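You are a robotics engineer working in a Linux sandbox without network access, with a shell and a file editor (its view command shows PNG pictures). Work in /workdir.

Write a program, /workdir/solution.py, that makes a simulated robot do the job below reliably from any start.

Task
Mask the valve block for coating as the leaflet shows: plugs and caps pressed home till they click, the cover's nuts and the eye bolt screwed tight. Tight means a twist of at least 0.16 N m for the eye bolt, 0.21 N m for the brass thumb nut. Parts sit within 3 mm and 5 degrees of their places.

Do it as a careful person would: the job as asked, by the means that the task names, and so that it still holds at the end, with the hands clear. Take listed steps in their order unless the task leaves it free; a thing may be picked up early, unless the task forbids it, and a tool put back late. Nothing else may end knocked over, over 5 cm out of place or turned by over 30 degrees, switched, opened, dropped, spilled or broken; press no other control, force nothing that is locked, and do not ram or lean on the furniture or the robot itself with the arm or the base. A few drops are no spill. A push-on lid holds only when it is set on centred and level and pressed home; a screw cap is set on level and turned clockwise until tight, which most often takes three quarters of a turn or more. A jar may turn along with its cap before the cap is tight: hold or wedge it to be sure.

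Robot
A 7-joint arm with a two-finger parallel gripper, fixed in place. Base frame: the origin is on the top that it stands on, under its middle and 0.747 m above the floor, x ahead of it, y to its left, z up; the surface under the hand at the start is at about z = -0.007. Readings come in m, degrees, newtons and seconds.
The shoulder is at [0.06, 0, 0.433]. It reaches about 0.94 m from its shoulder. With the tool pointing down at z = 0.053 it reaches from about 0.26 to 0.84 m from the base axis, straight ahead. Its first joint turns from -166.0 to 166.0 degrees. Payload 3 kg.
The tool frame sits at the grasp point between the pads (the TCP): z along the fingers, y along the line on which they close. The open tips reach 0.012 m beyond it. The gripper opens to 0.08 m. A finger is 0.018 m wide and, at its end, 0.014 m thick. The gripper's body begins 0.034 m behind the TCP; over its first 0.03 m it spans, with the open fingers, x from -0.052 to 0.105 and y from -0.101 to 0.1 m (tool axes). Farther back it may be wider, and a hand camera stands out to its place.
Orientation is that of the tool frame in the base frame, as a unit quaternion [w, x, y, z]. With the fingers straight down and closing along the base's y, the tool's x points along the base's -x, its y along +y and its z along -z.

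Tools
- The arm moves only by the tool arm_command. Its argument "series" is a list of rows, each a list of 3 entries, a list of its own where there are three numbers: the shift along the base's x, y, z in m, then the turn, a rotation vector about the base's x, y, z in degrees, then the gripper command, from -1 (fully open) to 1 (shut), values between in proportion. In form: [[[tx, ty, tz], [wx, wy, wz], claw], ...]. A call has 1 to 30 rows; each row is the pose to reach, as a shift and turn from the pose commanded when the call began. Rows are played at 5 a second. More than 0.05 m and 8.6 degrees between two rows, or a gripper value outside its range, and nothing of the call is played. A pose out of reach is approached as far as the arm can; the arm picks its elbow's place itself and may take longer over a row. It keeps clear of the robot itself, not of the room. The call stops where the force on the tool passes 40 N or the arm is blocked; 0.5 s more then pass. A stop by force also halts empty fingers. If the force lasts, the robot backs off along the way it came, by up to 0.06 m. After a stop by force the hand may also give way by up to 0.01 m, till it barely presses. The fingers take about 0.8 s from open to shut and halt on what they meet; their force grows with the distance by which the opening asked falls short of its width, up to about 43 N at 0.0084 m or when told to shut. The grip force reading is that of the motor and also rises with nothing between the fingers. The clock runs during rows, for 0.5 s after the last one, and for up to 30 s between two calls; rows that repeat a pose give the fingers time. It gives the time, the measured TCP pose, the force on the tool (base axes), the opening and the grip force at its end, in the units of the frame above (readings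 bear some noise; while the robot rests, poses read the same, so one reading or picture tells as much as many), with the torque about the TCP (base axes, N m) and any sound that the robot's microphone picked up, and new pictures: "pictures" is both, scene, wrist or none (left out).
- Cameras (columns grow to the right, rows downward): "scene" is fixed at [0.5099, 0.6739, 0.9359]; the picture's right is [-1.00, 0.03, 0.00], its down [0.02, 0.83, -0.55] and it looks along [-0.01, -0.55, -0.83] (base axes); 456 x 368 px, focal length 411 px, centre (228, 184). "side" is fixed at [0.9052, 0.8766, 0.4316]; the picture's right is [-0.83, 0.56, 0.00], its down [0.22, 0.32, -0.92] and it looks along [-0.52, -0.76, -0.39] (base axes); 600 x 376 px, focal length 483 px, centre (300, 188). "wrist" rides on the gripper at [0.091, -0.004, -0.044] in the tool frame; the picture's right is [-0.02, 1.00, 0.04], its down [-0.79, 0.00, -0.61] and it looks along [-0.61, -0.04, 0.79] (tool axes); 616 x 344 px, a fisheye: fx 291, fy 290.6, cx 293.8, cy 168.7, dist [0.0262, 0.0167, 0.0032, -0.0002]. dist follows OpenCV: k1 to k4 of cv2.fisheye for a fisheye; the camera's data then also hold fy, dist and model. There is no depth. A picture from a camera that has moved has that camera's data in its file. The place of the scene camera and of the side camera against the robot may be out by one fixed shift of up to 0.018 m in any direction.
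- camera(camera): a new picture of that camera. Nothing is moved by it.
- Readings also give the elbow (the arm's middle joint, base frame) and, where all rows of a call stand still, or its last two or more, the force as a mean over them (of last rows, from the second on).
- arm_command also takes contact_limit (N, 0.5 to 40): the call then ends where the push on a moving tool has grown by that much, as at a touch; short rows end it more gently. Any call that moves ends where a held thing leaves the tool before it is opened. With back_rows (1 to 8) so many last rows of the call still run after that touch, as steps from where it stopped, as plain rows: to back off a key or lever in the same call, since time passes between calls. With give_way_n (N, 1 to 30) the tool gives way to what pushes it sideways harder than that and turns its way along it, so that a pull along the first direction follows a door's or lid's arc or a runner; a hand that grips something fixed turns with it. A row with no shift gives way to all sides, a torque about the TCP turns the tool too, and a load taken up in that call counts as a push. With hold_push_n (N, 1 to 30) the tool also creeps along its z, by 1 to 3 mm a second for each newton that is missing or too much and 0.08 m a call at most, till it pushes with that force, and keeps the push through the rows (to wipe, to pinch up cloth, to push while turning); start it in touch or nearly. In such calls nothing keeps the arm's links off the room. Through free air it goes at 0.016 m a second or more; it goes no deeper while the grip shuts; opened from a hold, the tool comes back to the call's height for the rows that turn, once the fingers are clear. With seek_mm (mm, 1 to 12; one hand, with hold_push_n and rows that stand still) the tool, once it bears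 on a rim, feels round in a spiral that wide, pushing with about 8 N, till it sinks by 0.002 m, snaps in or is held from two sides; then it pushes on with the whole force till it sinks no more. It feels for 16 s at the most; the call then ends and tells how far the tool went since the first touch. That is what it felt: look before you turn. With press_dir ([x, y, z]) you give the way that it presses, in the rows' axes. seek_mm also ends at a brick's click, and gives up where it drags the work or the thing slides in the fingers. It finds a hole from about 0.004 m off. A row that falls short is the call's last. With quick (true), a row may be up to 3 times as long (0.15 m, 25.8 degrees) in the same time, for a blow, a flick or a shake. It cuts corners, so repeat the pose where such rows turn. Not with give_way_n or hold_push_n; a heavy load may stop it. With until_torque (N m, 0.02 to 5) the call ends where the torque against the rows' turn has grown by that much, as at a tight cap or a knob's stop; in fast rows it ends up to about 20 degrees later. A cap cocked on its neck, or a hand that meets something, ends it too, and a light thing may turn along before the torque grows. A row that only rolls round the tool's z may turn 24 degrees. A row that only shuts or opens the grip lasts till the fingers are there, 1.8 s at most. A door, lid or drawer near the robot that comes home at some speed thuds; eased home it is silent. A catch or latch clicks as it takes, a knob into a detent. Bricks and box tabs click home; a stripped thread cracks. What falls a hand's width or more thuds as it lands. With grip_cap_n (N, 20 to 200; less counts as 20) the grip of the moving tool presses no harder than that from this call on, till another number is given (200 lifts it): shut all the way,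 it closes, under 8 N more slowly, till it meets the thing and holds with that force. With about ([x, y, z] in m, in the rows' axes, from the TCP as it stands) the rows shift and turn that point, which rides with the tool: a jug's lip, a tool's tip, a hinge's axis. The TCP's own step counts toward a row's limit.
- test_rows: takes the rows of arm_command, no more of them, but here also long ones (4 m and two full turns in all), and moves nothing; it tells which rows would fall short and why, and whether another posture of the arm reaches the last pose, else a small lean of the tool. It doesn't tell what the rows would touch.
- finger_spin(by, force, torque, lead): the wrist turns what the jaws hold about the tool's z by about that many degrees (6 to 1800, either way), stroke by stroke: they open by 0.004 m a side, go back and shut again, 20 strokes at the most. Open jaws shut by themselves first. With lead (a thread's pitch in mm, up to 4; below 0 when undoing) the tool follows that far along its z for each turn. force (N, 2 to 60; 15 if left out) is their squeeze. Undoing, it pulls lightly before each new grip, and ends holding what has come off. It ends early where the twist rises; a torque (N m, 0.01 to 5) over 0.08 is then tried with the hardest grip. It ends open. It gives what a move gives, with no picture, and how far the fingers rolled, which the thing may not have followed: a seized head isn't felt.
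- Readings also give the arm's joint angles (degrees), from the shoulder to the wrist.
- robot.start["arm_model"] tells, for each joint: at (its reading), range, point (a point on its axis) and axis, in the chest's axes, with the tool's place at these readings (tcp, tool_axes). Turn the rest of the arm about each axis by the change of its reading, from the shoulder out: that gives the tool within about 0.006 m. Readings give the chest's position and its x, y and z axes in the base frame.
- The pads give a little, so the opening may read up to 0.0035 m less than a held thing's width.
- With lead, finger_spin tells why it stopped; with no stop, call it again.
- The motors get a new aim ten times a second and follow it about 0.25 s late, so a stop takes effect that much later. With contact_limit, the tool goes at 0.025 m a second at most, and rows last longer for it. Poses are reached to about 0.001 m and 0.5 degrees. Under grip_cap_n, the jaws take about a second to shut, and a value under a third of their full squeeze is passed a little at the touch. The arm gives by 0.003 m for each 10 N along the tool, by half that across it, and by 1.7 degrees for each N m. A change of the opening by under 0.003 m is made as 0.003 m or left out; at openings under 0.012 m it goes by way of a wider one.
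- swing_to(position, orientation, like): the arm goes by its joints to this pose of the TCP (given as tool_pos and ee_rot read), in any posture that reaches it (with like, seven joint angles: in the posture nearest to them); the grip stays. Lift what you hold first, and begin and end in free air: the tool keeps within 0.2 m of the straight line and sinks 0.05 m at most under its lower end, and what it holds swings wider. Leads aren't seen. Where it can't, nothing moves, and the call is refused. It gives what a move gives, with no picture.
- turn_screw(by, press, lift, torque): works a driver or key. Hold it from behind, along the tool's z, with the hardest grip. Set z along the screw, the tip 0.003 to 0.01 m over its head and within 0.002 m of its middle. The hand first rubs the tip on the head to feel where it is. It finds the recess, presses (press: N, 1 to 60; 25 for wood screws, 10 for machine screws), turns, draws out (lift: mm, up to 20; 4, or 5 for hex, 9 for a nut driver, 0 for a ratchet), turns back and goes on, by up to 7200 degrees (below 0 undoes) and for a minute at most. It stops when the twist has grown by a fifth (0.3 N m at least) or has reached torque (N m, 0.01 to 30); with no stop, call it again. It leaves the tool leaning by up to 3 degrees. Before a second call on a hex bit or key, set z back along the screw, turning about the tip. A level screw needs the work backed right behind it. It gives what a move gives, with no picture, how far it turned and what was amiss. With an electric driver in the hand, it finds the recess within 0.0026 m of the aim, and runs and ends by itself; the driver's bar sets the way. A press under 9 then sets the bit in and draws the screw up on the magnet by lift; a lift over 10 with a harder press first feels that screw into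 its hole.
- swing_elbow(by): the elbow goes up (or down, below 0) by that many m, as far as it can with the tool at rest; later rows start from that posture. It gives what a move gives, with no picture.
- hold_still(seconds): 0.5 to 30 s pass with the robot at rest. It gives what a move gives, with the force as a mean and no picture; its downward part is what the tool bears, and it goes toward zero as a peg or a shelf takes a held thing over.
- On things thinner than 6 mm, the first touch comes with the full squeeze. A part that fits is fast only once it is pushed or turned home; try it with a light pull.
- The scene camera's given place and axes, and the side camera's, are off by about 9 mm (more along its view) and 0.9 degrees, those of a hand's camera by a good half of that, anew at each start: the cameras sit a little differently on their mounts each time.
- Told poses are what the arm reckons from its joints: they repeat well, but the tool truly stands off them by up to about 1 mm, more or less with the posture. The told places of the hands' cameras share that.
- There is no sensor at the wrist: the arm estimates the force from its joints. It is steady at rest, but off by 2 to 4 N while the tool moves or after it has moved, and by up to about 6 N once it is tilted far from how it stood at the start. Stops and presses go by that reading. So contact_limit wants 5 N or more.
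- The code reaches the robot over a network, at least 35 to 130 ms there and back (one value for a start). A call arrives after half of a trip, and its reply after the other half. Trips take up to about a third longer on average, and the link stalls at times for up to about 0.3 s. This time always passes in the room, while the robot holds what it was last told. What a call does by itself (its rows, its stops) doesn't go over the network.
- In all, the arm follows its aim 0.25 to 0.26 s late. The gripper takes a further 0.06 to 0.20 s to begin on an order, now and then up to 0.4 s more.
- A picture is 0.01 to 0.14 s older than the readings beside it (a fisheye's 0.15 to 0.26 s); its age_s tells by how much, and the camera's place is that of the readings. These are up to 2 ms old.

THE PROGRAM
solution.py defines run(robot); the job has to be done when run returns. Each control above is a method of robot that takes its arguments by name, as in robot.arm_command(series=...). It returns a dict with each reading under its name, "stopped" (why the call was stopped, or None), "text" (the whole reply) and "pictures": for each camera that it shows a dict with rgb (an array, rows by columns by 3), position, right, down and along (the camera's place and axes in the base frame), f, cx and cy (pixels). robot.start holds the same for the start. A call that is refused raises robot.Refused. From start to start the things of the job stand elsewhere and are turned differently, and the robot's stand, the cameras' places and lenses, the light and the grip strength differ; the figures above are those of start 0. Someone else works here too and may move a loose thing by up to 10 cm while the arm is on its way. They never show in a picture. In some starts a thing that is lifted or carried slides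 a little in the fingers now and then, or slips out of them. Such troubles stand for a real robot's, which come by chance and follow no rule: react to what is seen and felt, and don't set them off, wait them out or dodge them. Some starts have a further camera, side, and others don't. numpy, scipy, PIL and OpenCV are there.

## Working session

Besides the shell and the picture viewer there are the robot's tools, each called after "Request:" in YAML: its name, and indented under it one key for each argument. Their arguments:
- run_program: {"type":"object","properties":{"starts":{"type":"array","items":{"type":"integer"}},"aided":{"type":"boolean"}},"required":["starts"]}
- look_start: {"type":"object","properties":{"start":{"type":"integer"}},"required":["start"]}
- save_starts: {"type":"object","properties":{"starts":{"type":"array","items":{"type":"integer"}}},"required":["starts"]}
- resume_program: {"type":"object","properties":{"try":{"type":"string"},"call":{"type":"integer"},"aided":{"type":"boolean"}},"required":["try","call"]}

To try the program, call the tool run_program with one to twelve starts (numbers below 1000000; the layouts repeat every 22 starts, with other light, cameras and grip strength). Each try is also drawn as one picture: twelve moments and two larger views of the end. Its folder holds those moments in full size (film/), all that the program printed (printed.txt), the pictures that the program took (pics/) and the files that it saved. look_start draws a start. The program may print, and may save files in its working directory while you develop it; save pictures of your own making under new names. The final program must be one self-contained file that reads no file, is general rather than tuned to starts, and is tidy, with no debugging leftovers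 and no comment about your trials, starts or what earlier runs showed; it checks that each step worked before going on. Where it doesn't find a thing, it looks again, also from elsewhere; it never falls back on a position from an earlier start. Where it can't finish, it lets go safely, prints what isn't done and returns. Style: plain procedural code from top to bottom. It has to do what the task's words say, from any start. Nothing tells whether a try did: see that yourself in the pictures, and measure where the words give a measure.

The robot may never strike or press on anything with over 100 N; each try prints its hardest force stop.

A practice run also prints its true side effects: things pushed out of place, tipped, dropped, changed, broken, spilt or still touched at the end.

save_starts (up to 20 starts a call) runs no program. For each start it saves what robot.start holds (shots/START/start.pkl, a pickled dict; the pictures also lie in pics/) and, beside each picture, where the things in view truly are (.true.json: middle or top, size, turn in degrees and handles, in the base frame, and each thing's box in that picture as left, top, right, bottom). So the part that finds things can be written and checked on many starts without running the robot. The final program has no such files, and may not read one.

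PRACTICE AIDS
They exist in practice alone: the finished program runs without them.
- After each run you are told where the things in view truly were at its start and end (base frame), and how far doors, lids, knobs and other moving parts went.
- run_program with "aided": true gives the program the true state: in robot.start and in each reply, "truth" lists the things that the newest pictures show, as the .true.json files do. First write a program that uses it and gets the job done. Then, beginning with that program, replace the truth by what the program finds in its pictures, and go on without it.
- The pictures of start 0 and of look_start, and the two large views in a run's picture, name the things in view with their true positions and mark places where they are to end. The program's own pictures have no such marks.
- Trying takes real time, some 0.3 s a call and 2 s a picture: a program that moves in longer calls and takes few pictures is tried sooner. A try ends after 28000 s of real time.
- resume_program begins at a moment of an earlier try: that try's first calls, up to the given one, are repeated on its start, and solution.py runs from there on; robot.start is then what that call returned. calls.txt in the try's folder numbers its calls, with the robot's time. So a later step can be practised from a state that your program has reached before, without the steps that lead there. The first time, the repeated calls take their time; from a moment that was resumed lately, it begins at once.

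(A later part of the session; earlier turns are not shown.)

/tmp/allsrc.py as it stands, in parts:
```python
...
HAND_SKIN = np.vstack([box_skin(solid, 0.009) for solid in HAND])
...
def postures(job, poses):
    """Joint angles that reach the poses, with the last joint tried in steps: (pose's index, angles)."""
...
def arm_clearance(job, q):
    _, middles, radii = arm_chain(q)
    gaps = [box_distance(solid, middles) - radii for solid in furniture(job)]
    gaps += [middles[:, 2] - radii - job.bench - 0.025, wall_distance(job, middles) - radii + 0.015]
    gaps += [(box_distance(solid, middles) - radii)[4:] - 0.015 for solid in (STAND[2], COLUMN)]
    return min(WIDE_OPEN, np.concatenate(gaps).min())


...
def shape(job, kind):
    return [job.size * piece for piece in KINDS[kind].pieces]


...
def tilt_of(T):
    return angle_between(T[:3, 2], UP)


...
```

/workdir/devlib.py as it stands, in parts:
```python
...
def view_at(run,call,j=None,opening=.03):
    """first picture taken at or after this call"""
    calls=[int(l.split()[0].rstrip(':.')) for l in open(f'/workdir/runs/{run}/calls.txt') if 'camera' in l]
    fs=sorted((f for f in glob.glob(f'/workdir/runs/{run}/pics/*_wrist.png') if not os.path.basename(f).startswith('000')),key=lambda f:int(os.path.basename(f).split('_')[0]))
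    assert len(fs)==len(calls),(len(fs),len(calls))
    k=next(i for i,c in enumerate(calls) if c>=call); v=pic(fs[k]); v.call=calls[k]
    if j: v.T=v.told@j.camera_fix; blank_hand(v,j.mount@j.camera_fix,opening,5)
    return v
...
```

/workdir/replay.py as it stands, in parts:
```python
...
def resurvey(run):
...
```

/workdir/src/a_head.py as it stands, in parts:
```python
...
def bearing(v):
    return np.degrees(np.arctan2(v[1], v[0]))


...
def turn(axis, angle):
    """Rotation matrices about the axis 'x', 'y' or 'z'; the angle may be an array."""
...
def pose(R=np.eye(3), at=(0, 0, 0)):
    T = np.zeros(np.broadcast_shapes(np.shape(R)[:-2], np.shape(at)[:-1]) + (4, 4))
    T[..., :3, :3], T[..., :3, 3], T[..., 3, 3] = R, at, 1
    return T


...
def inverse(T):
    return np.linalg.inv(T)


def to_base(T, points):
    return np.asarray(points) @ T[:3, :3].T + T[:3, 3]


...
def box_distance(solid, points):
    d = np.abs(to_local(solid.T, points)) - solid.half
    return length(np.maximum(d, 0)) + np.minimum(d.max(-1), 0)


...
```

```bash
cd /workdir; ls runs/071_start262/pics | tail -8; cat runs/071_start262/pics/$(ls runs/071_start262/pics | grep json | tail -1); cat runs/071_start262/printed.txt | tail -5; python3 -c "
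from PIL import Image
a=Image.open('runs/071_start262/film/11_1681s.png');print(a.size)
b=Image.open('runs/071_start262/film/10_1393s.png')
c=Image.new('RGB',(a.width*4,a.height*2));c.paste(a.resize((a.width*2,a.height*2),Image.LANCZOS),(0,0));c.paste(b.resize((a.width*2,a.height*2),Image.LANCZOS),(a.width*2,0));c.save('v/a.png')"; cat replay.py; cat dev_tail.py
```

```text
956_wrist.json
956_wrist.png
960_wrist.json
960_wrist.png
965_wrist.json
965_wrist.png
982_wrist.json
982_wrist.png
{"position": [0.6408, 0.3452, 0.1526], "right": [0.4929, -0.87, -0.0095], "down": [-0.7241, -0.4162, 0.5499], "along": [-0.4824, -0.2642, -0.8351], "f": 286.2, "cx": 323.2, "cy": 166.3, "fy": 285.7, "dist": [0.0096, 0.011, 0.0065, -0.0001], "model": "fisheye", "age_s": 0.168}While freeing the hand: the hand could not rise: stopped in row 2: the arm was blocked (forearm on something outside); the commanded pose is now the measured one.
While freeing the hand: the hand could not rise: stopped in row 2: the arm was blocked (forearm on something outside); the commanded pose is now the measured one.
While freeing the hand: the hand could not rise: stopped in row 2: the arm was blocked (forearm on something outside); the commanded pose is now the measured one.
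Stopped, since the hand cannot be freed. Not fitted: nut, eye bolt.
The hand stays where it is, since the hand could not rise: stopped in row 2: the arm was blocked (forearm on something outside); the commanded pose is now the measured one.
(640, 400)
import devlib
from devlib import *
def resurvey(run):
    s=int(run.split('start')[1]); f=f'/workdir/v/sv_{run}.pkl'
    if os.path.exists(f): return Unp(open(f,'rb')).load()
    st=pickle.load(open(f'/workdir/shots/{s}/start.pkl','rb'))
    job=new_job(Record(start=st)); last=[0]
    def fake(job,*a,**k):
        v=view_at(run,last[0]+1); last[0]=v.call; v.T=v.told@job.camera_fix
        blank_hand(v,job.mount@job.camera_fix,.08,5 if job.calibrated else 25); return v
    old=devlib.look_at; devlib.look_at=fake
    survey(job); devlib.look_at=old; job.robot=None
    pickle.dump(job,open(f,'wb')); return job

# ---- dev harness
import pickle,time,copy,sys,os
np.set_printoptions(precision=4,suppress=True,linewidth=200)
class Logged:
    def __init__(s,robot,n=0):
        s.r=robot; s.start=robot.start; s.Refused=robot.Refused; s.n=n; s.f=open('log.txt','w',buffering=1); s.last=None; s.t=0
    def __getattr__(s,name):
        def f(**a):
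            b={k:v for k,v in a.items() if k not in('series','position','orientation','like')}
            if 'series' in a: b['rows']=(len(a['series']),np.round(np.array(a['series'][-1][0])*1000,1).tolist(),round(float(length(a['series'][-1][1])),1),round(a['series'][-1][2],2))
            try: r=getattr(s.r,name)(**a)
            except s.Refused as e:
                print('REFUSED',name,b,e,file=s.f); raise
            assert s.t<4500 and s.n<6000
            s.n+=1; s.last=r; s.t=r.get('time_s',s.t)
            if name=='camera': return r
            extra=[l for l in r['text'].split('\n') if l.split(':')[0] not in('time_s','tool_pos','ee_rot','wrist_force','mean force','wrist_torque','opening','gripper_force','joint angles','elbow','chest position','chest axes',"joints allow a turn about the tool's z of")]
            if name=='hold_still' and not extra: return r
            if 'like' in a: b=dict(q=np.round(r['joint angles']).astype(int).tolist(),dq=int(np.abs(np.array(a['like'])-r['joint angles']).max()),err=round(1000*float(length(np.array(a['position'])-r['tool_pos'])),1))
            print(s.n,r['time_s'],name[:5],b,r['tool_pos'],'F',r['wrist_force'],'M',r['wrist_torque'][2],'o',r['opening'],r['gripper_force'],*extra,file=s.f)
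            return r
        return f
def say(job,*a): print('   #',*a,file=job.robot.f)
def checkpoint(job,**more):
    r=job.robot; job.robot=None
    pickle.dump((job,more),open(f'ck_{r.n}.pkl','wb')); job.robot=r; say(job,'checkpoint',r.n)
class Unp(pickle.Unpickler):
    def find_class(s,m,n): return Record if n in('Record','SimpleNamespace') else super().find_class(m,n)
import types
Record.__reduce__=lambda s:(types.SimpleNamespace,(),vars(s))
def restore(robot,path):
    job,more=Unp(open('/workdir/runs/'+path,'rb')).load(); job.robot=Logged(robot,int(path.split('_')[-1][:-4])); take_readings(job,robot.start); job.deadline=job.time+900; job.force_stops=0; return job,more
def true_near(job,at):
    r=job.robot.camera(camera='wrist'); T=r.get('truth') or []
    T=T['things'] if isinstance(T,dict) else T
    if T:
        t=min((t for t in T if t['size'][0]<.11),key=lambda t:length(np.array(t['centre'])-at)); say(job,'TRUE',t['name'],t['centre'],'tilt',t.get('tilt'),'yaw',t.get('yaw'),'blk',(to_local(job.block,t['centre'])*1000).round(1)); return t
def spy(name,show):
    f=globals()[name]
    def g(job,*a,**k):
        try: r=f(job,*a,**k)
        except Trouble as e:
            if not getattr(e,'said',0): say(job,'TROUBLE in',name,e); e.said=1
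            raise
        t=show(job,r,*a)
        if t is not None: say(job,name,*t)
        return r
    globals()[name]=g
R3=lambda v:np.round(v,3).tolist()
spy('likeliest',lambda j,r,v,*a:(len(v),r[2],round(r[0],2),'tilt',round(tilt_of(r[1])),R3(middle_of(j,r[2],r[1]))))
spy('mouth_darkness',lambda j,r,v,T,e:(round(r,2),'angle',round(angle_between(to_local(T,v.T[:3,3]),UP)),'call',j.robot.n))
spy('refit',lambda j,r,*a:(r[0] and round(r[0],2),np.round(r[1]*[1000,1000,1],1)))
for n in ('search',): spy(n,lambda j,r,*a:())
spy('set_in',lambda j,r,*a:(r,))
def slim(v): return dict(vars(v),rgb=np.uint8(v.rgb),log=None,free=v.free>.5)
spy('by_its_holes',lambda j,r,v,k,T:(r is not None and ((r-T)[:2,3]*1000).round(1),))
for n in ('press_home','screw_home','bring_to_seat','free_the_hand','check_standing','find_part'): spy(n,lambda j,r,*a:None)
def truth_of(job,at):
    T=job.robot.last.get('truth') or []
    T=T['things'] if isinstance(T,dict) else T
    T=[t for t in T if t['size'][0]<.11]
    return min(T,key=lambda t:length(np.array(t['centre'])-at)) if T else None
def load_err(job):
    e=middle_of(job,job.held.kind,job.tool@job.in_hand); t=truth_of(job,e)
    return ('err',((t['centre']-e)@turn('z',bearing(job.tool[:,0]))*1000).round(1),t['tilt']) if t else ()
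spy('cap_slide',lambda j,r:(round(r*1000,1),*load_err(j),j.opening,j.squeeze,'call',j.robot.n))
_fn=fit_next
def fit_next(job):
    checkpoint(job); say(job,'=====',job.seats[0].kind,job.robot.n,job.robot.t,time.strftime('%H:%M'))
    _fn(job)
_nj=new_job
def new_job(robot): return _nj(Logged(robot))
def blk_d(j,r):
    if r is None: return (None,)
    D=inverse(j.block)@r; return ((D[:2,3]*1000).round(2),round(bearing(D[:,0]),2))

spy('block_by_holes',lambda j,r,v,g,s:(len(sight_holes(j,v,s,g)[0]),*blk_d(j,r)))
for n in ('inspect','pick','lay_down'): spy(n,lambda j,r,*a:None)
spy('stroke',lambda j,r,p,w,a:(round(p.turned),'sweep',round(w.sweep),'stop',r[1:]) if r[0] else None)
spy('make_room',lambda j,r,*a:())
spy('draw_block',lambda j,r,*a:(R3(j.block[:3,3]),round(bearing(j.block[:,0]),1),round(displacement(j,j.block),2)))
spy('try_twist',lambda j,r,p,w:(round(p.turned),r))
spy('way_to_shift',lambda j,r,*a:())
spy('righted',lambda j,r:(round(angle_between(r@j.in_hand[:3,2],UP)),round(np.degrees(np.arcsin(-r[2,0])))))
spy('nudge_holder',lambda j,r,*a:(r,))
```

View /workdir/v/a.png

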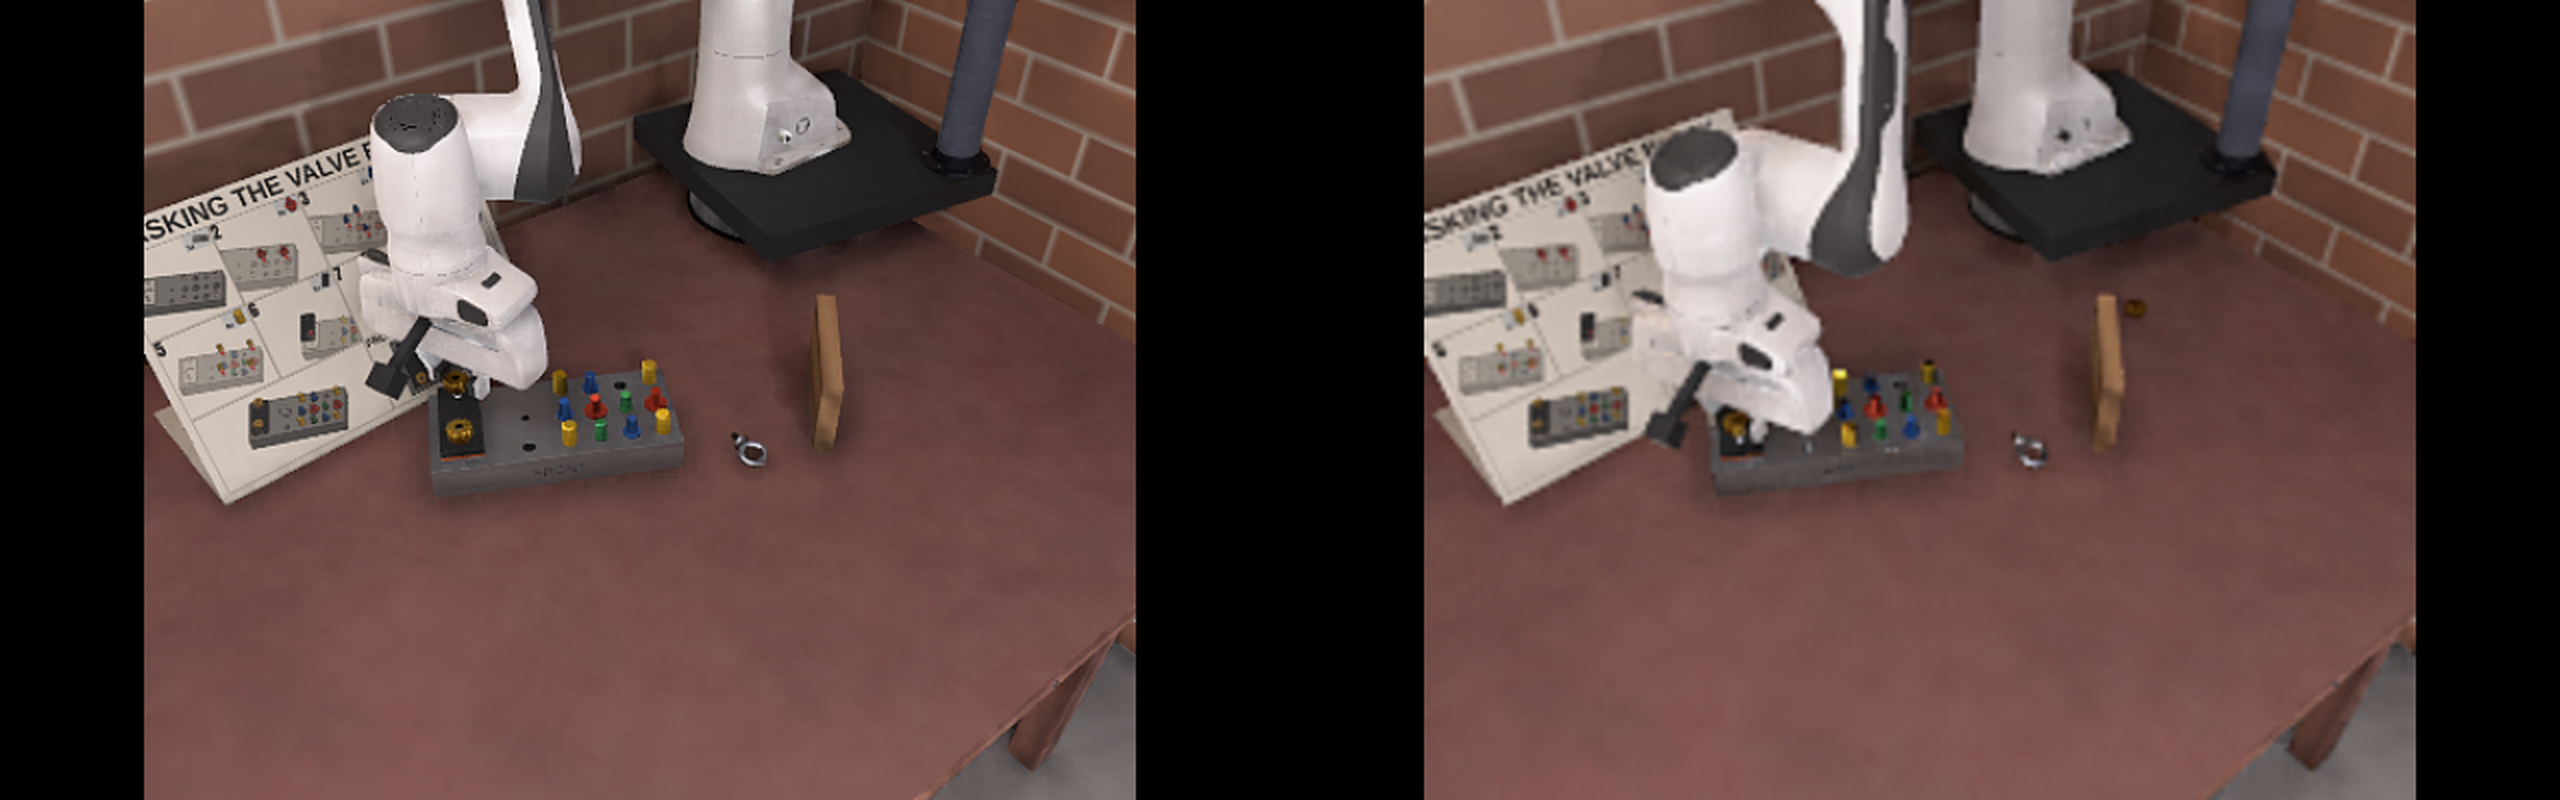

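```bash
cd /workdir && cat src/c_arm.py src/d_space.py src/e_moves.py
```

```text
# ---------------------------------------------------------------- the arm's shape and postures

SHOULDER = np.array([0.06, 0, 0.433])
UPPER_ARM = np.array([0.0825, 0, 0.316])
FOREARM = np.array([-0.0825, 0, 0.384])
WRIST_TO_TCP = np.array([-0.088, 0, 0.207])
FULL_OPENING = 0.08
TIP = 0.012

STAND = [box(pose(), (-0.22, -0.135, 0.065), (0.148, 0.23, 0.103)),
         box(pose(), (-0.1, -0.1, -0.02), (0.11, 0.1, 0.07)),
         box(pose(), (-0.08, -0.08, 0.1), (0.135, 0.08, 0.25)),
         box(pose(), (-0.2, 0.14, 0.1), (-0.12, 0.22, 1.3))]
COLUMN = box(pose(), (-0.01, -0.07, 0.2), (0.13, 0.07, 0.5))
HAND = [box(pose(), (-0.018, -0.101, -0.05), (0.018, 0.101, -0.034)),
        box(pose(), (-0.022, -0.104, -0.075), (0.022, 0.101, -0.045)),
        box(pose(), (-0.03, -0.104, -0.105), (0.03, 0.101, -0.075)),
        box(pose(), (-0.036, -0.095, -0.145), (0.036, 0.085, -0.105)),
        box(pose(), (-0.052, -0.016, -0.08), (-0.028, 0.016, -0.045)),
        box(pose(turn('y', -35), (0.088, 0, -0.066)), (-0.013, -0.02, -0.015), (0.017, 0.02, 0.014)),
        box(pose(turn('y', -25), (0.055, 0, -0.082)), (-0.03, -0.01, -0.006), (0.03, 0.01, 0.006))]
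FINGER = [box(pose(), (-0.009, 0, -0.008), (0.009, 0.014, TIP)),
          box(pose(), (-0.0095, 0.008, -0.014), (0.0095, 0.02, -0.008)),
          box(pose(), (-0.0105, 0.011, -0.034), (0.0105, 0.026, -0.016))]
HAND_SKIN = np.vstack([box_skin(solid, 0.009) for solid in HAND])
FINGER_SKIN = np.vstack([box_skin(solid, 0.005) for solid in FINGER])


def finger_skin(opening):
    finger = FINGER_SKIN + [0, opening / 2, 0]
    return np.vstack([finger, finger * [1, -1, 1]])


def arm_chain(q):
    """The tool's pose at joint angles q, and balls (middles, radii) that enclose the links."""
    R3 = turn('z', q[0]) @ turn('y', q[1]) @ turn('z', q[2])
    R4 = R3 @ turn('y', q[3])
    R5 = R4 @ turn('z', q[4])
    R6 = R5 @ turn('y', q[5])
    elbow = SHOULDER + R3 @ UPPER_ARM
    wrist = elbow + R4 @ FOREARM
    on_forearm = np.array([[0, 0, -0.3, 0.068], [0, 0, -0.23, 0.066], [0, 0.05, -0.16, 0.055],
                           [0, 0.075, -0.09, 0.045], [0, 0.075, -0.01, 0.062], [0, 0.01, 0, 0.066]])
    on_wrist = np.array([[-0.045, 0, 0, 0.062], [-0.088, 0, -0.03, 0.06], [-0.088, 0, 0.01, 0.056],
                         [-0.088, 0, 0.05, 0.052], [-0.088, 0, 0.085, 0.05]])
    middles = np.vstack([elbow, wrist + on_forearm[:, :3] @ R5.T, wrist + on_wrist[:, :3] @ R6.T])
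    radii = np.r_[0.115, on_forearm[:, 3], on_wrist[:, 3]]
    return pose(R6 @ turn('z', q[6]), wrist + R6 @ WRIST_TO_TCP), middles, radii


def postures(job, poses):
    """Joint angles that reach the poses, with the last joint tried in steps: (pose's index, angles)."""
    steps = np.arange(job.limits[6, 0] + 5, job.limits[6, 1] - 4, 3.0)
    index, q7 = np.repeat(np.arange(len(poses)), len(steps)), np.tile(steps, len(poses))
    R6 = poses[index, :3, :3] @ turn('z', -q7)
    back = np.einsum('nji,nj->ni', R6, SHOULDER - poses[index, :3, 3]) + WRIST_TO_TCP
    a, b = length(UPPER_ARM), length(FOREARM)
    cosine = (length(back) ** 2 - a * a - b * b) / (2 * a * b)
    q4 = angle_between(UPPER_ARM, FOREARM) + np.degrees(np.arccos(np.clip(cosine, -1, 1)))
    span = -(turn('y', -q4) @ UPPER_ARM + FOREARM)
    sine = -back[:, 1] / span[:, 0]
    twice = np.repeat(np.flatnonzero((cosine < 0.985) & (np.abs(sine) < 1)), 2)
    index, q7, q4, R6, back, span = (v[twice] for v in (index, q7, q4, R6, back, span))
    q5 = np.degrees(np.arcsin(sine[twice]))
    q5[1::2] = wrapped(180 - q5[1::2])
    q6 = wrapped(np.degrees(np.arctan2(np.cos(np.radians(q5)) * span[:, 0], span[:, 2])
                            - np.arctan2(back[:, 0], back[:, 2])))
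    R3 = R6 @ turn('y', -q6) @ turn('z', -q5) @ turn('y', -q4)
    q1 = np.degrees(np.arctan2(R3[:, 1, 2], R3[:, 0, 2]))
    q2 = np.degrees(np.arccos(np.clip(R3[:, 2, 2], -1, 1)))
    q3 = np.degrees(np.arctan2(R3[:, 2, 1], -R3[:, 2, 0]))
    q = np.vstack([np.c_[q1, q2, q3, q4, q5, q6, q7],
                   np.c_[wrapped(q1 + 180), -q2, wrapped(q3 + 180), q4, q5, q6, q7]])
    good = (joint_room(job, q).min(1) > 4) & (np.abs(q[:, 2]) < 100)
    return np.tile(index, 2)[good], q[good]


def joint_room(job, q):
    return np.minimum(q - job.limits[:, 0], job.limits[:, 1] - q)


def strain(job, q):
    """How awkward postures are: near their limits, twisted, stretched, far from the present one,
    or like one in which a step has failed."""
    cramped = (np.maximum(1 - joint_room(job, q) / 22, 0) ** 2).sum(-1)
    twisted = (q[..., 2] / 70) ** 2 + 0.5 * (q[..., 4] / 120) ** 2
    stretched = np.maximum(1 - (q[..., 3] - 35) / 25, 0) ** 2
    far = np.abs(q - job.q) @ [1, 1, 1, 1, 0.6, 0.6, 0.5] / 400
    failed = sum(np.abs(q - other).max(-1) < 25 for other in job.failed_postures)
    return 1.5 * cramped + twisted + stretched + far + 2 * failed


def nearest_posture(job, T, q):
    """The posture for a pose that the arm reaches smoothly from q, or None."""
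    _, found = postures(job, T[None])
    if len(found) == 0:
        return None
    best = found[np.argmin(length(found - q))]
    return best if np.abs(best - q).max() < 35 else None


def raised(job, q, by):
    """A posture close to q with the TCP shifted by a vector; the tool may turn a little."""
    goal = arm_chain(q)[0][:3, 3] + by
    for _ in range(4):
        T = arm_chain(q)[0]
        moved = [arm_chain(q + step)[0] for step in np.eye(7)]
        J = np.array([np.r_[M[:3, 3] - T[:3, 3], 0.001 * turn_vector(M[:3, :3] @ T[:3, :3].T)]
                      for M in moved]).T
        q = q + J.T @ np.linalg.solve(J @ J.T + 3e-7 * np.eye(6), np.r_[goal - T[:3, 3], 0, 0, 0])
        q = np.clip(q, job.limits[:, 0] + 5, job.limits[:, 1] - 5)
        q[3] = max(q[3], 40)
    return q


# ---------------------------------------------------------------- free space

WIDE_OPEN = 0.03
WALL_GAP = 0.14


def padded(solid, by):
    return Record(T=solid.T, half=solid.half + by)


def extend_room(job, points):
    """Walls are taken to be at least WALL_GAP beyond the hull of all that is known to be in the room."""
    job.room = ConvexHull(np.vstack([job.room.points, np.reshape(points, (-1, 3))[:, :2]]))


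def depth_inside(hull, points):
    return -(points[..., :2] @ hull.equations[:, :2].T + hull.equations[:, 2]).max(-1)


def wall_distance(job, points):
    return WALL_GAP + depth_inside(job.room, points)


def furniture(job):
    """The large things that both the arm and the hand have to keep clear of."""
    solids = [padded(solid, 0.001) for solid in STAND]
    if job.leaflet is None:
        return solids + [box(pose(), (-1, -1, 0), (1.2, 1, 0.29))]
    solids += [block_body(job), padded(job.leaflet, 0.015)]
    return solids + ([padded(job.holder, 0.003)] if job.holder else [])


def obstacles(job, without=None):
    """All boxes that the hand has to keep clear of."""
    if job.leaflet is None:
        return furniture(job)
    parts = [solid for part in job.parts if part is not without and part is not job.held
             for solid in part_boxes(job, part)]
    return furniture(job) + block_fittings(job) + parts


def hand_clearance(job, T, opening, solids):
    """How far the hand stays from the boxes, and all but its fingers from the bench and the walls."""
    fingers = to_base(T, finger_skin(opening))
    body = to_base(T, HAND_SKIN)
    least = min(WIDE_OPEN, body[:, 2].min() - job.bench, wall_distance(job, body[::7]).min())
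    for points, reach, spare in ((fingers, 0.04 + opening / 2, 0), (body, 0.13, 0.001)):
        middle, lowest = points.mean(0), points[:, 2].min()
        for solid in solids + [COLUMN]:
            top = solid.T[2, 3] + np.abs(solid.T[2, :3]) @ solid.half
            if top > lowest - least - spare and box_distance(solid, middle) < reach + least:
                near = points[points[:, 2] <= top + least + spare]
                least = min(least, box_distance(solid, near).min() - spare)
                if least < -0.01:
                    return least
    return least


def arm_clearance(job, q):
    _, middles, radii = arm_chain(q)
    gaps = [box_distance(solid, middles) - radii for solid in furniture(job)]
    gaps += [middles[:, 2] - radii - job.bench - 0.025, wall_distance(job, middles) - radii + 0.015]
    gaps += [(box_distance(solid, middles) - radii)[4:] - 0.015 for solid in (STAND[2], COLUMN)]
    return min(WIDE_OPEN, np.concatenate(gaps).min())


def clearance(job, q, solids):
    """The least gap that the arm, the hand and what it holds leave in a posture."""
    T = arm_chain(q)[0]
    gaps = [arm_clearance(job, q), hand_clearance(job, T, job.opening, solids), T[2, 3] - 0.016 - job.bench]
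    if job.held:
        load = to_base(T @ job.in_hand, np.vstack(shape(job, job.held.kind))[::3])
        gaps += [load[:, 2].min() - job.bench] + [box_distance(solid, load).min() for solid in solids]
    return min(gaps)


def reachable(job, poses, costs):
    """Yields those of the poses that the arm reaches, each with its best posture, the cheapest first."""
    index, q = postures(job, poses)
    cost, untried = np.asarray(costs)[index] + strain(job, q), np.ones(len(q), bool)
    for k in np.argsort(cost):
        if untried[k]:
            clear, same = arm_clearance(job, q[k]) > 0.008, np.flatnonzero(index == index[k])
            untried[same[clear | (np.abs(q[same] - q[k]).max(1) < 12)]] = False
            if clear:
                yield Record(index=index[k], T=poses[index[k]], q=q[k], cost=cost[k])


def leg_is_clear(job, a, b, solids):
    """Whether the joints can go straight from a to b; gaps may be as narrow as at the leg's ends."""
    ends = [(arm_chain(q)[0][:3, 3], clearance(job, q, solids)) for q in (a, b)]
    count = int(np.abs(b - a) @ [0.8, 0.8, 0.7, 0.6, 0.25, 0.25, 0.15]) + 3
    for share in sorted(np.linspace(0, 1, count)[1:-1], key=lambda s: s * 7 % 1):
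        q = a + share * (b - a)
        at = arm_chain(q)[0][:3, 3]
        needed = min([0.02] + [gap - 0.002 + 0.1 * length(at - end) for end, gap in ends])
        if clearance(job, q, solids) < needed:
            return False
    return True


def waypoints(job, ends):
    """Postures by which the arm may get from one end to the other: lifted, drawn back, or tucked in."""
    stops, places = [], [arm_chain(q)[0] for q in ends]
    for q, T in zip(ends, places):
        outward, inward = unit(T[:3, 3] * [1, 1, 0]), job.middle + UP * 0.2 - T[:3, 3]
        stops += [raised(job, q, by) for by in (
            UP * 0.05, UP * 0.1, UP * 0.18, UP * 0.28, -0.06 * T[:3, 2], -0.15 * T[:3, 2], inward / 2, inward,
            -0.08 * outward + 0.02 * UP, -0.2 * outward + 0.04 * UP, inward - 0.08 * UP,
            0.06 * outward + 0.03 * UP, 0.14 * outward + 0.1 * UP, 0.2 * outward + 0.25 * UP)]
    azimuths = np.linspace(bearing(places[0][:, 3]), bearing(places[1][:, 3]), 3)
    return stops + [np.array([azimuth, 5, 0, 135, 0, 40, q7])
                    for azimuth in azimuths for q7 in np.linspace(ends[0][6], ends[1][6], 3)]


def shortest_way(job, stops, solids):
    """The stops along the shortest chain of clear legs from the first stop to the second, or None.
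    A part is rather carried low, and over the middle of the bench."""
    places = np.array([arm_chain(q)[0][:3, 3] for q in stops])
    tolls = bool(job.held) * 3000 * np.maximum(places[:, 2] - 0.07, 0) * length(places - job.middle)
    lengths = length(stops[:, None] - stops) + 25 + tolls[:, None] + tolls
    clear = np.zeros(lengths.shape, bool)
    while True:
        before = dijkstra(lengths, indices=1, return_predecessors=True)[1]
        if before[0] < 0:
            return None
        chain = [0]
        while chain[-1] != 1:
            chain.append(before[chain[-1]])
        for a, b in zip(chain, chain[1:]):
            clear[a, b] = clear[a, b] or leg_is_clear(job, stops[a], stops[b], solids)
            if not clear[a, b]:
                lengths[a, b] = lengths[b, a] = 0
                break
        else:
            return list(stops[chain[1:]])


def route(job, goal):
    """Postures that lead from the present one to `goal` through free space, or None."""
    solids, ends = obstacles(job), [job.q, goal]
    if leg_is_clear(job, *ends, solids):
        return [goal]
    planned = waypoints(job, ends)
    scattered = np.repeat(planned + 8 * ends, 3, 0)
    scattered = np.clip(job.chance.normal(scattered, 12), job.limits[:, 0] + 5, job.limits[:, 1] - 5)
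    for stops in (planned, planned + [q for q in scattered if q[3] > 40]):
        way = shortest_way(job, np.array(ends + [q for q in stops if clearance(job, q, solids) > 0.012]), solids)
        if way:
            return way
    return None


# ---------------------------------------------------------------- moving and looking

def take_readings(job, reply):
    w, x, y, z = reply['ee_rot']
    job.tool = pose(Rotation.from_quat([x, y, z, w]).as_matrix(), reply['tool_pos'])
    job.q, job.opening = np.array(reply['joint angles'], float), reply['opening']
    job.squeeze, job.time = reply['gripper_force'], reply['time_s']


def call(job, control, aim=None, **arguments):
    """Works one control of the robot and takes over its readings; `aim` is the pose that it commands."""
    if job.time > job.deadline:
        raise GiveUp('the time is up')
    try:
        reply = getattr(job.robot, control)(**arguments)
    except job.robot.Refused as refusal:
        raise Trouble(f'the robot refused {control}: {refusal}') from refusal
    take_readings(job, reply)
    job.aim = job.tool if reply['stopped'] or 'hold_push_n' in arguments else job.aim if aim is None else aim
    job.clicked = job.clicked or any(word in str(reply.get('heard')) for word in ('snap', 'click'))
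    if 'passed its limit' in str(reply['stopped']):
        job.force_stops += 1
        if job.force_stops == 25:
            raise GiveUp('too many moves have been stopped by force')
    return reply


def move(job, T, step=0.02, **options):
    """Takes the tool straight to a pose, with at most that step in each row."""
    shift, spin = T[:3, 3] - job.aim[:3, 3], turn_vector(T[:3, :3] @ job.aim[:3, :3].T)
    count = min(int(max(length(shift) / step, length(spin) / 6)) + 1, 30)
    rows = [[(k / count * shift).tolist(), (k / count * spin).tolist(), job.claw] for k in range(1, count + 1)]
    return call(job, 'arm_command', T, series=rows, **options)


def approach(job, T):
    """Goes to a pose close to the work, slowly enough to stop at a touch."""
    reply = move(job, T, 0.005, contact_limit=10)
    if length(T[:3, 3] - job.tool[:3, 3]) > (0.002 if reply['stopped'] else 0.004):
        raise Trouble(f'a move ended short: {reply["stopped"] or "the hand is held back"}')


def stay(job, rows, **options):
    return call(job, 'arm_command', series=[[[0, 0, 0], [0, 0, 0], job.claw]] * rows, **options)


def set_fingers(job, opening, force=200):
    job.claw = float(np.clip(1 - 2 * opening / FULL_OPENING, -1, 1))
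    return stay(job, 2, grip_cap_n=force)


def swing(job, a, b, T):
    """Takes the joints straight from posture a to posture b, which has the tool at T. It goes in
    parts where they turn far or the tool would swing wide, and in plain rows close to the stand."""
    line = np.array([arm_chain(a + share * (b - a))[0][:3, 3] for share in np.linspace(0, 1, 9)])
    wide = length(line - np.linspace(line[0], line[-1], 9)).max() > 0.14
    reply, (x, y, z, w) = None, Rotation.from_matrix(T[:3, :3]).as_quat().tolist()
    if not wide and line[:, 2].min() > line[[0, -1], 2].min() - 0.035 and np.abs(b - a).max() < 130:
        try:
            reply = call(job, 'swing_to', T, position=T[:3, 3].tolist(), orientation=[w, x, y, z], like=b.tolist())
        except Trouble:
            if np.abs(b - a).max() < 12:
                reply = move(job, T, 0.01, contact_limit=15)
    if reply is None:
        swing(job, a, (a + b) / 2, arm_chain((a + b) / 2)[0])
        swing(job, (a + b) / 2, b, T)
    elif reply['stopped']:
        raise Trouble(f'a swing ended short: {reply["stopped"]}')


def travel(job, T, q):
    """Takes the tool through free space to a pose, in the posture q."""
    job.goal, stops = q, route(job, q)
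    if stops is None:
        raise Trouble('no free way leads there')
    for stop in stops[:-1]:
        swing(job, job.q, stop, arm_chain(stop)[0])
    swing(job, job.q, q, T)


def look(job):
    """A picture from the hand camera, once the arm has come to rest."""
    call(job, 'hold_still', seconds=0.5)
    view = make_view(job.robot.camera(camera='wrist')['pictures']['wrist'])
    view.T = view.told @ job.camera_fix
    blank_hand(view, job.mount @ job.camera_fix, job.opening, 5 if job.calibrated else 25)
    return view


def in_sight(eye, point, solids):
    line = point + unit(eye - point) * np.arange(0.012, length(eye - point), 0.006)[:, None]
    return all(box_distance(solid, line).min() > 0.004 for solid in solids)


def look_at(job, point, distance, sides=UP, facing=None):
    """Looks at a point from about that far and, as nearly as the arm can, from one of the given sides."""
    mount, solids = job.mount @ job.camera_fix, obstacles(job)
    heading, pitch, lean, row, far = (v.ravel() for v in np.meshgrid(
        np.arange(0, 360, 20.0), [-60, -40, -20, 0, 20], [-20, 0, 20], [-0.2, 0.05], [1, 1.4, 2], indexing='ij'))
    R = tool_turn(heading, pitch, lean)
    sight = np.einsum('nij,nj->ni', R @ mount[:3, :3], unit(np.c_[0 * row, row, 0 * row + 1]))
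    eyes = point - sight * distance * far[:, None]
    poses = pose(R, eyes - R @ mount[:3, 3])
    astray = angle_between(-sight[:, None], np.reshape(sides, (-1, 3))).min(1)
    costs = (astray / 25) ** 2 + 3 * (far - 1) + np.abs(lean) / 150
    if facing is not None:
        costs += (wrapped(heading - facing) / 40) ** 2
    screens = [solid for solid in (job.leaflet, job.holder, *STAND) if solid]
    for chosen in np.split(np.argsort(costs), [600]):
        for way in reachable(job, poses[chosen], costs[chosen]):
            if in_sight(eyes[chosen[way.index]], point, screens) and clearance(job, way.q, solids) > 0.02:
                travel(job, way.T, way.q)
                return look(job)
    raise Trouble('there is no place to look from')
```

Request:
save_starts:
  starts: [262,266]

```text
shots/262: start.pkl, pics/000_scene.true.json, pics/000_wrist.true.json, pics/000_side.true.json
shots/266: start.pkl, pics/000_scene.true.json, pics/000_wrist.true.json, pics/000_side.true.json
```

```bash
cd /workdir && cat devlib.py; grep -n "def rise" -A22 src/*.py | cut -d- -f3- ; grep -n "leaflet" src/g_around.py | head -40; ls runs/071_start262/pics | grep json | sort -n | tail -6
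```

```text
import glob,pickle,sys,time,os,json
import numpy as np, cv2
from sheet import sheet
from truthlib import truth
np.set_printoptions(precision=4,suppress=True,linewidth=200)
_src=''.join(open(f).read() for f in sorted(glob.glob('/workdir/src/*.py')))
open('/tmp/allsrc.py','w').write(_src)
exec(compile(_src,'/tmp/allsrc.py','exec'))
def rpose(r): return pose(Rotation.from_quat(r['ee_rot'],scalar_first=True).as_matrix(),r['tool_pos'])
def lookout(s):
    st,log=pickle.load(open(glob.glob(f'/workdir/runs/00[5-7]_start{s}/log.pkl')[0],'rb'))
    vs=[]
    for r,p in log:
        v=make_view(p); blank_hand(v,inverse(rpose(r))@v.told,.08,25); vs.append(v)
    return vs
def show(log): return np.clip(np.exp(log)-8,0,255).astype(np.uint8)[...,::-1].copy()
def gray(a,lo,hi): return cv2.cvtColor(np.clip((a-lo)/(hi-lo)*255,0,255).astype(np.uint8),cv2.COLOR_GRAY2BGR)
def pic(f):
    p=json.load(open(f.replace('.png','.json'))); p['rgb']=cv2.imread(f)[...,::-1]
    for k in('position','right','down','along','dist'):
        if k in p:p[k]=np.array(p[k])
    return make_view(p)
def drawbox(im,v,b,col=(0,255,0)):
    import itertools
    C=np.array(list(itertools.product((-1,1),repeat=3)))
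    for a in C:
        for c in C:
            if (a!=c).sum()==1:
                P=to_base(b.T,np.linspace(a,c,8)*b.half); cv2.polylines(im,[np.round(project(v,P)*8).astype(np.int32)],False,col,1,cv2.LINE_AA,3)
def bgr(v): return np.clip(v.rgb,0,255).astype(np.uint8)[...,::-1].copy()
def fat(d):
    v=Record(**d); v.rgb=v.rgb.astype(np.float32); v.log=np.log(cv2.GaussianBlur(v.rgb,(0,0),.6)+8); v.free=v.free.astype(np.float32); return v
def loadrun(d):
    job,views,close=pickle.load(open(d+'/log.pkl','rb'))
    return job,[fat(v) for v in views],[(p,fat(a),fat(b)) for p,a,b in close]
def overlay(j,v,kind,T,at,votes=True):
    c=part_crop(j,v,kind,at); im=bgr(c); im=np.uint8(np.clip(im*min(2.,110/(np.median(im.max(-1))+1)),0,255))
    if votes: cv2.drawContours(im,cv2.findContours(np.uint8(c.votes>0),1,1)[0],-1,(255,0,255),1)
    if T is not None:
        cv2.drawContours(im,cv2.findContours(silhouette(c,shape(j,kind),T),1,1)[0],-1,(255,255,255),1)
        cv2.circle(im,tuple(project(c,T[:3,3]).astype(int).tolist()),2,(0,255,255),-1)
    return im
NAMES={'red':'red','blu':'blue','gre':'green','yel':'cap','bra':'nut','eye':'eye bolt','fla':'cover'}
def text(im,t,y=14): cv2.putText(im,t,(3,y),0,.45,(255,255,255),1); return im
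class Unp(pickle.Unpickler):
    def find_class(s,m,n): return Record if n in('Record','SimpleNamespace') else super().find_class(m,n)
def ck(p): return Unp(open('/workdir/runs/'+p,'rb')).load()
def job_at(run,call):
    ns=sorted(int(f.split('_')[-1][:-4]) for f in glob.glob(f'/workdir/runs/{run}/ck_*.pkl'))
    n=max([n for n in ns if n<=call] or ns[:1]); return ck(f'{run}/ck_{n}.pkl')[0]
def view_at(run,call,j=None,opening=.03):
    """first picture taken at or after this call"""
    calls=[int(l.split()[0].rstrip(':.')) for l in open(f'/workdir/runs/{run}/calls.txt') if 'camera' in l]
    fs=sorted((f for f in glob.glob(f'/workdir/runs/{run}/pics/*_wrist.png') if not os.path.basename(f).startswith('000')),key=lambda f:int(os.path.basename(f).split('_')[0]))
    assert len(fs)==len(calls),(len(fs),len(calls))
    k=next(i for i,c in enumerate(calls) if c>=call); v=pic(fs[k]); v.call=calls[k]
    if j: v.T=v.told@j.camera_fix; blank_hand(v,j.mount@j.camera_fix,opening,5)
    return v
def tile(ims,n,out='v/a.png',scale=1):
    ims=[cv2.resize(i,None,fx=scale,fy=scale,interpolation=cv2.INTER_AREA) for i in ims]
    while len(ims)%n: ims.append(ims[0]*0)
    cv2.imwrite('/workdir/'+out,np.vstack([np.hstack(ims[i:i+n]) for i in range(0,len(ims),n)]))
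src/m_handle.py:9:def rise(job, by=HOVER):
    reply = move(job, backed_off(job.aim, by), 0.012)
    if reply['stopped']:
        raise Trouble(f'the hand could not rise: {reply["stopped"]}')


def check_held(job):
    if job.opening < 0.004:
        raise Trouble(f'the {job.held.kind} is not between the fingers')


def grip_lightly(job):
    """A soft cap goes onto its stud only while it is round, so it is gripped anew till it is barely squeezed."""
    width = grip_width(job, 'cap')
    for attempt in range(10):
        if attempt:
            set_fingers(job, width + 0.006)
        set_fingers(job, width - 0.0012 - 0.0002 * (attempt % 3))
        stay(job, 1)
        if job.squeeze > 1.5 and job.opening > width - 0.0017 - 0.0001 * attempt:
            return


1:# ---------------------------------------------------------------- the leaflet and the parts' holder
17:def find_leaflet(job, views):
18:    """The leaflet as a light, sloping card on the darker bench: (score, the space that it takes)."""
98:    crop.free &= ~hidden_by(crop, [block_body(job), job.leaflet, STAND[0]], 2)
105:    frees = [view.free * ~hidden_by(view, [block_body(job), job.leaflet, STAND[0]], 2) for view in views]
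1106_wrist.json
1111_wrist.json
1123_wrist.json
1126_wrist.json
1130_wrist.json
1143_wrist.json
```

```bash
cd /workdir && sed -n 1,62p src/g_around.py; cat > t50.py <<'E'
from replay import *
run='071_start262'
job=resurvey(run)
print('leaflet',job.leaflet.T[:3,3],job.leaflet.half,bearing(job.leaflet.T[:,0]),'\n',job.leaflet.T[:3,:3]); print('block',job.block[:3,3],bearing(job.block[:,0]),job.bench)
print(job.limits)
for c in (1046,1057,1060,1064,1077):
    v=view_at(run,c); T=v.told@inverse(job.mount); print(c,T[:3,3],round(bearing(T[:,0])),round(tilt_of(T)))
E
python3 t50.py; python3 - <<'E'
import json
for c in('scene','side','wrist'):
    d=json.load(open(f'/workdir/shots/262/pics/000_{c}.true.json')); T=d['things'] if isinstance(d,dict) else d
    for t in T:
        if 'leaf' in t['name']: print(t)
E
```

```text
# ---------------------------------------------------------------- the leaflet and the parts' holder

LEAFLET = np.array([0.40, 0.295])
LEAFLET_SLOPE = 55
HOLDER = np.array([0.164, 0.091, 0.021])


def polish(score, start, steps, rounds=200):
    """The values near `start` with the highest score, and that score."""
    start, steps = np.array(start, float), np.array(steps, float)
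    simplex = np.vstack([np.zeros(len(start)), np.eye(len(start))])
    fit = minimize(lambda p: -score(start + p * steps), simplex[0], method='Nelder-Mead',
                   options=dict(initial_simplex=simplex, maxfev=rounds, xatol=0.03, fatol=np.inf))
    return start + fit.x * steps, -fit.fun


def find_leaflet(job, views):
    """The leaflet as a light, sloping card on the darker bench: (score, the space that it takes)."""
    maps = [np.dstack([blurred(cv2.dilate(view.log[..., 1:].mean(-1), np.ones((3, 3))), 1.5) * view.free,
                       view.free]) for view in views]
    edge = [(x, 0, 0, -1) for x in np.linspace(-0.46, 0.46, 8)]
    edge += [(x, y, 2 * x, 0) for x in (-0.5, 0.5) for y in (0.06, 0.17, 0.3, 0.5)]
    edge = np.array(edge)

    def contrast(x, y, yaw, size, band):
        flat = edge[:, :2] * LEAFLET * size + np.array([-band, band])[:, None, None] * edge[:, 2:]
        points = flat @ (turn('z', yaw) @ turn('x', LEAFLET_SLOPE))[:, :2].T
        points = points + np.stack([x, y, 0 * x + job.bench], -1)[..., None, None, :]
        total, count = 0, 0.5
        for view, image in zip(views, maps):
            light, free = np.moveaxis(sample(image, project(view, points)), -1, 0)
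            seen = free.min(-2) > 0.99
            total = total + seen * np.tanh((light[..., 0, :] - light[..., 1, :]) / 0.7)
            count = count + seen
        sides = (total / count).reshape(np.shape(x) + (4, 4)).mean(-1)
        return (sides.mean(-1) + sides.min(-1)) / 2

    x, y, _ = level_grid(to_base(job.block, (0, 0.15, 0)), 0.4, 0.02).reshape(-1, 3).T
    guesses = [(bearing(job.block[:, 0]) + yaw, size) for yaw in range(-72, 73, 6) for size in (0.98, 1.07, 1.16)]
    scores = np.array([contrast(x, y, yaw, size, 0.02) for yaw, size in guesses])
    k, i = np.unravel_index(scores.argmax(), scores.shape)
    found = [x[i], y[i], *guesses[k]]
    for band in (0.016, 0.008):
        found, score = polish(lambda p: contrast(*p, band), found, [0.008, 0.008, 2, 0.03])
    width, height = LEAFLET * found[3]
    face = pose(turn('z', found[2]) @ turn('x', LEAFLET_SLOPE), (found[0], found[1], job.bench))
    return score, box(face, (-width / 2, 0, -0.12), (width / 2, height, 0))


def hidden_by(view, solids, grow):
    return outline_mask(view, [box_skin(solid, 0.05) for solid in solids
                               if angle_between(view.T[:3, 2], solid.T[:3, 3] - view.T[:3, 3]) < 85], grow)


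def edge_slopes(view, grid, free):
    """How the picture's colour changes over a level grid: the products xx, xy, yy and a weight."""
    pixels = project(view, grid)
    log, weight = from_above(view, grid)
    log = blurred(log + 1.5 * tint(log), 0.7)
    gy, gx = np.gradient(log, axis=(0, 1))
    weight = np.sqrt(weight) * grown(sample(free, pixels) > 0.99, -2)
    return (gx * gx).mean(-1), (gx * gy).mean(-1), (gy * gy).mean(-1), weight
leaflet [0.6337 0.0665 0.0822] [0.1996 0.1472 0.06  ] -165.31943125482698 
 [[-0.9674  0.1454 -0.2076]
 [-0.2534 -0.5549  0.7924]
 [ 0.      0.8192  0.5736]]
block [0.4649 0.3077 0.0317] 162.47397547400215 -0.0055664525062558215
[[-164.  164.]
 [ -99.   99.]
 [-164.  164.]
 [   6.  174.]
 [-164.  164.]
 [ -33.  179.]
 [-209.  119.]]
1046 [0.0148 0.2437 0.0544] -87 125
1057 [0.3958 0.544  0.0812] -40 160
1060 [0.4306 0.4869 0.0605] -140 160
1064 [0.4353 0.5019 0.0487] -146 180
1077 [0.5435 0.2472 0.1054] -175 180
{'name': 'leaflet', 'centre': [0.622, 0.107, 0.118], 'size': [0.389, 0.178, 0.246], 'yaw': -166.0, 'tilt': 0, 'foot_top_z': [-0.005, 0.241], 'box': [0, 51, 182, 233]}
{'name': 'leaflet', 'centre': [0.622, 0.107, 0.118], 'size': [0.389, 0.178, 0.246], 'yaw': -166.0, 'tilt': 0, 'foot_top_z': [-0.005, 0.241], 'box': [109, 135, 267, 253]}
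{'name': 'leaflet', 'centre': [0.622, 0.107, 0.118], 'size': [0.389, 0.178, 0.246], 'yaw': -166.0, 'tilt': 0, 'foot_top_z': [-0.005, 0.241], 'box': [204, 22, 401, 381]}
```

```bash
cd /workdir && cat shots/262/pics/000_scene.json; echo; cat shots/262/pics/000_side.json; echo; cat > t51.py <<'E'
from replay import *
run='071_start262'
job=resurvey(run)
v=view_at(run,1077); T0=v.told@inverse(job.mount); T0[2,3]=0.067
lf=job.leaflet
for a in range(-360,361,20):
    T=T0@pose(turn('z',a))
    d=box_distance(lf,to_base(T,HAND_SKIN)).min()
    idx,q=postures(job,T[None])
    s=''
    if len(q):
        k=np.argmin(np.abs(q[:,2])); s=q[k].round(), round(arm_clearance(job,q[k]),3)
    print(a,round(bearing(T[:,0])),round(d,3),s)
ims=[cv2.imread(f'shots/262/pics/000_{c}.png') for c in('scene','side')]
h=max(i.shape[0] for i in ims); ims=[cv2.copyMakeBorder(i,0,h-i.shape[0],0,0,0) for i in ims]
cv2.imwrite('v/a.png',np.hstack(ims))
E
python3 t51.py | head -19
```

```text
{"position": [0.7273, 1.0107, 0.7215], "right": [-0.8913, 0.4533, 0.0], "down": [0.3006, 0.5911, -0.7485], "along": [-0.3393, -0.6672, -0.6631], "f": 456.8, "cx": 228.0, "cy": 184.0, "age_s": 0.043}
{"position": [0.9987, 1.4555, 0.3867], "right": [-0.8782, 0.4782, 0.0], "down": [0.0944, 0.1733, -0.9803], "along": [-0.4688, -0.861, -0.1973], "f": 516.5, "cx": 300.0, "cy": 188.0, "age_s": 0.022}
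-360 -175 0.029 (array([ 28.,  41.,  -1., 123.,   1.,  16.,  21.]), 0.03)
-340 165 0.033 (array([ 27.,  41.,   0., 123.,  -0.,  16.,  42.]), 0.03)
-320 145 0.048 (array([ 26.,  41.,   1., 123.,  -2.,  16.,  63.]), 0.03)
-300 125 0.07 (array([ 28.,  41.,  -1., 123.,   1.,  16.,  81.]), 0.03)
-280 105 0.076 (array([ 27.,  41.,   0., 123.,  -0.,  16., 102.]), 0.03)
-260 85 0.072 (array([ 33.,  41.,  -5., 123.,  11.,  16., 114.]), 0.03)
-240 65 0.049 (array([  16.,   41.,    9.,  123.,  -20.,   17., -204.]), 0.03)
-220 45 0.034 (array([  27.,   41.,    0.,  123.,   -0.,   16., -198.]), 0.03)
-200 25 0.029 (array([  26.,   41.,    1.,  123.,   -2.,   16., -177.]), 0.03)
-180 5 0.029 (array([  28.,   41.,   -1.,  123.,    1.,   16., -159.]), 0.03)
-160 -15 0.033 (array([  27.,   41.,    0.,  123.,   -0.,   16., -138.]), 0.03)
-140 -35 0.048 (array([  26.,   41.,    1.,  123.,   -2.,   16., -117.]), 0.03)
-120 -55 0.041 (array([ 28.,  41.,  -1., 123.,   1.,  16., -99.]), 0.03)
-100 -75 0.042 (array([ 27.,  41.,   0., 123.,  -0.,  16., -78.]), 0.03)
-80 -95 0.041 (array([ 26.,  41.,   1., 123.,  -2.,  16., -57.]), 0.03)
-60 -115 0.049 (array([ 28.,  41.,  -1., 123.,   1.,  16., -39.]), 0.03)
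-40 -135 0.034 (array([ 27.,  41.,   0., 123.,  -0.,  16., -18.]), 0.03)
-20 -155 0.029 (array([ 26.,  41.,   1., 123.,  -2.,  16.,   3.]), 0.03)
0 -175 0.029 (array([ 28.,  41.,  -1., 123.,   1.,  16.,  21.]), 0.03)
```

View /workdir/v/a.png

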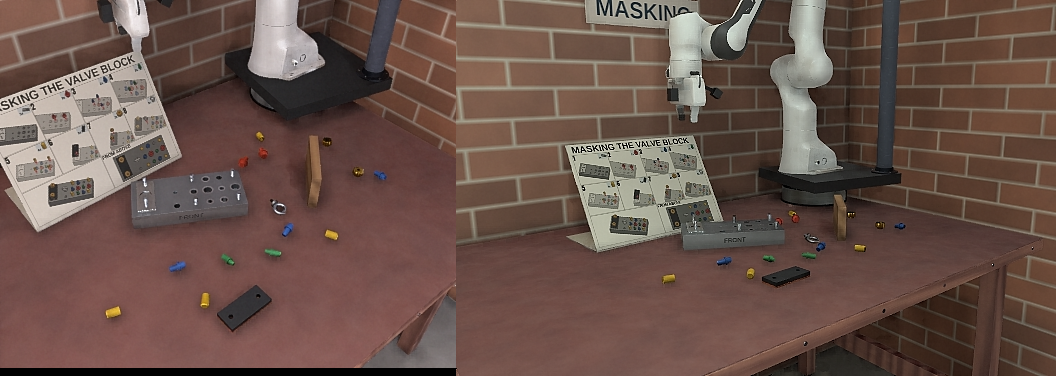

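```bash
cd /workdir && cat > m15.py <<'E'
import numpy as np
def run(robot):
    def show(t,r): print(t,r['time_s'],r['tool_pos'],'q',r['joint angles'],'elbow',r['elbow'],'F',r['wrist_force'],r['opening'],r['stopped'])
    r=robot.start; show('start',r)
    claw=1-2*r['opening']/.08
    back=min(abs(-209-r['joint angles'][6])-15,300); n=int(back/23)+1
    r=robot.arm_command(series=[[[0,0,0],[0,0,back*k/n],claw] for k in range(1,n+1)]); show('roll',r)
    robot.camera(camera='side')
    r=robot.hold_still(seconds=1); show('still',r)
E
cp m15.py solution.py
```

```text
(no output)
```

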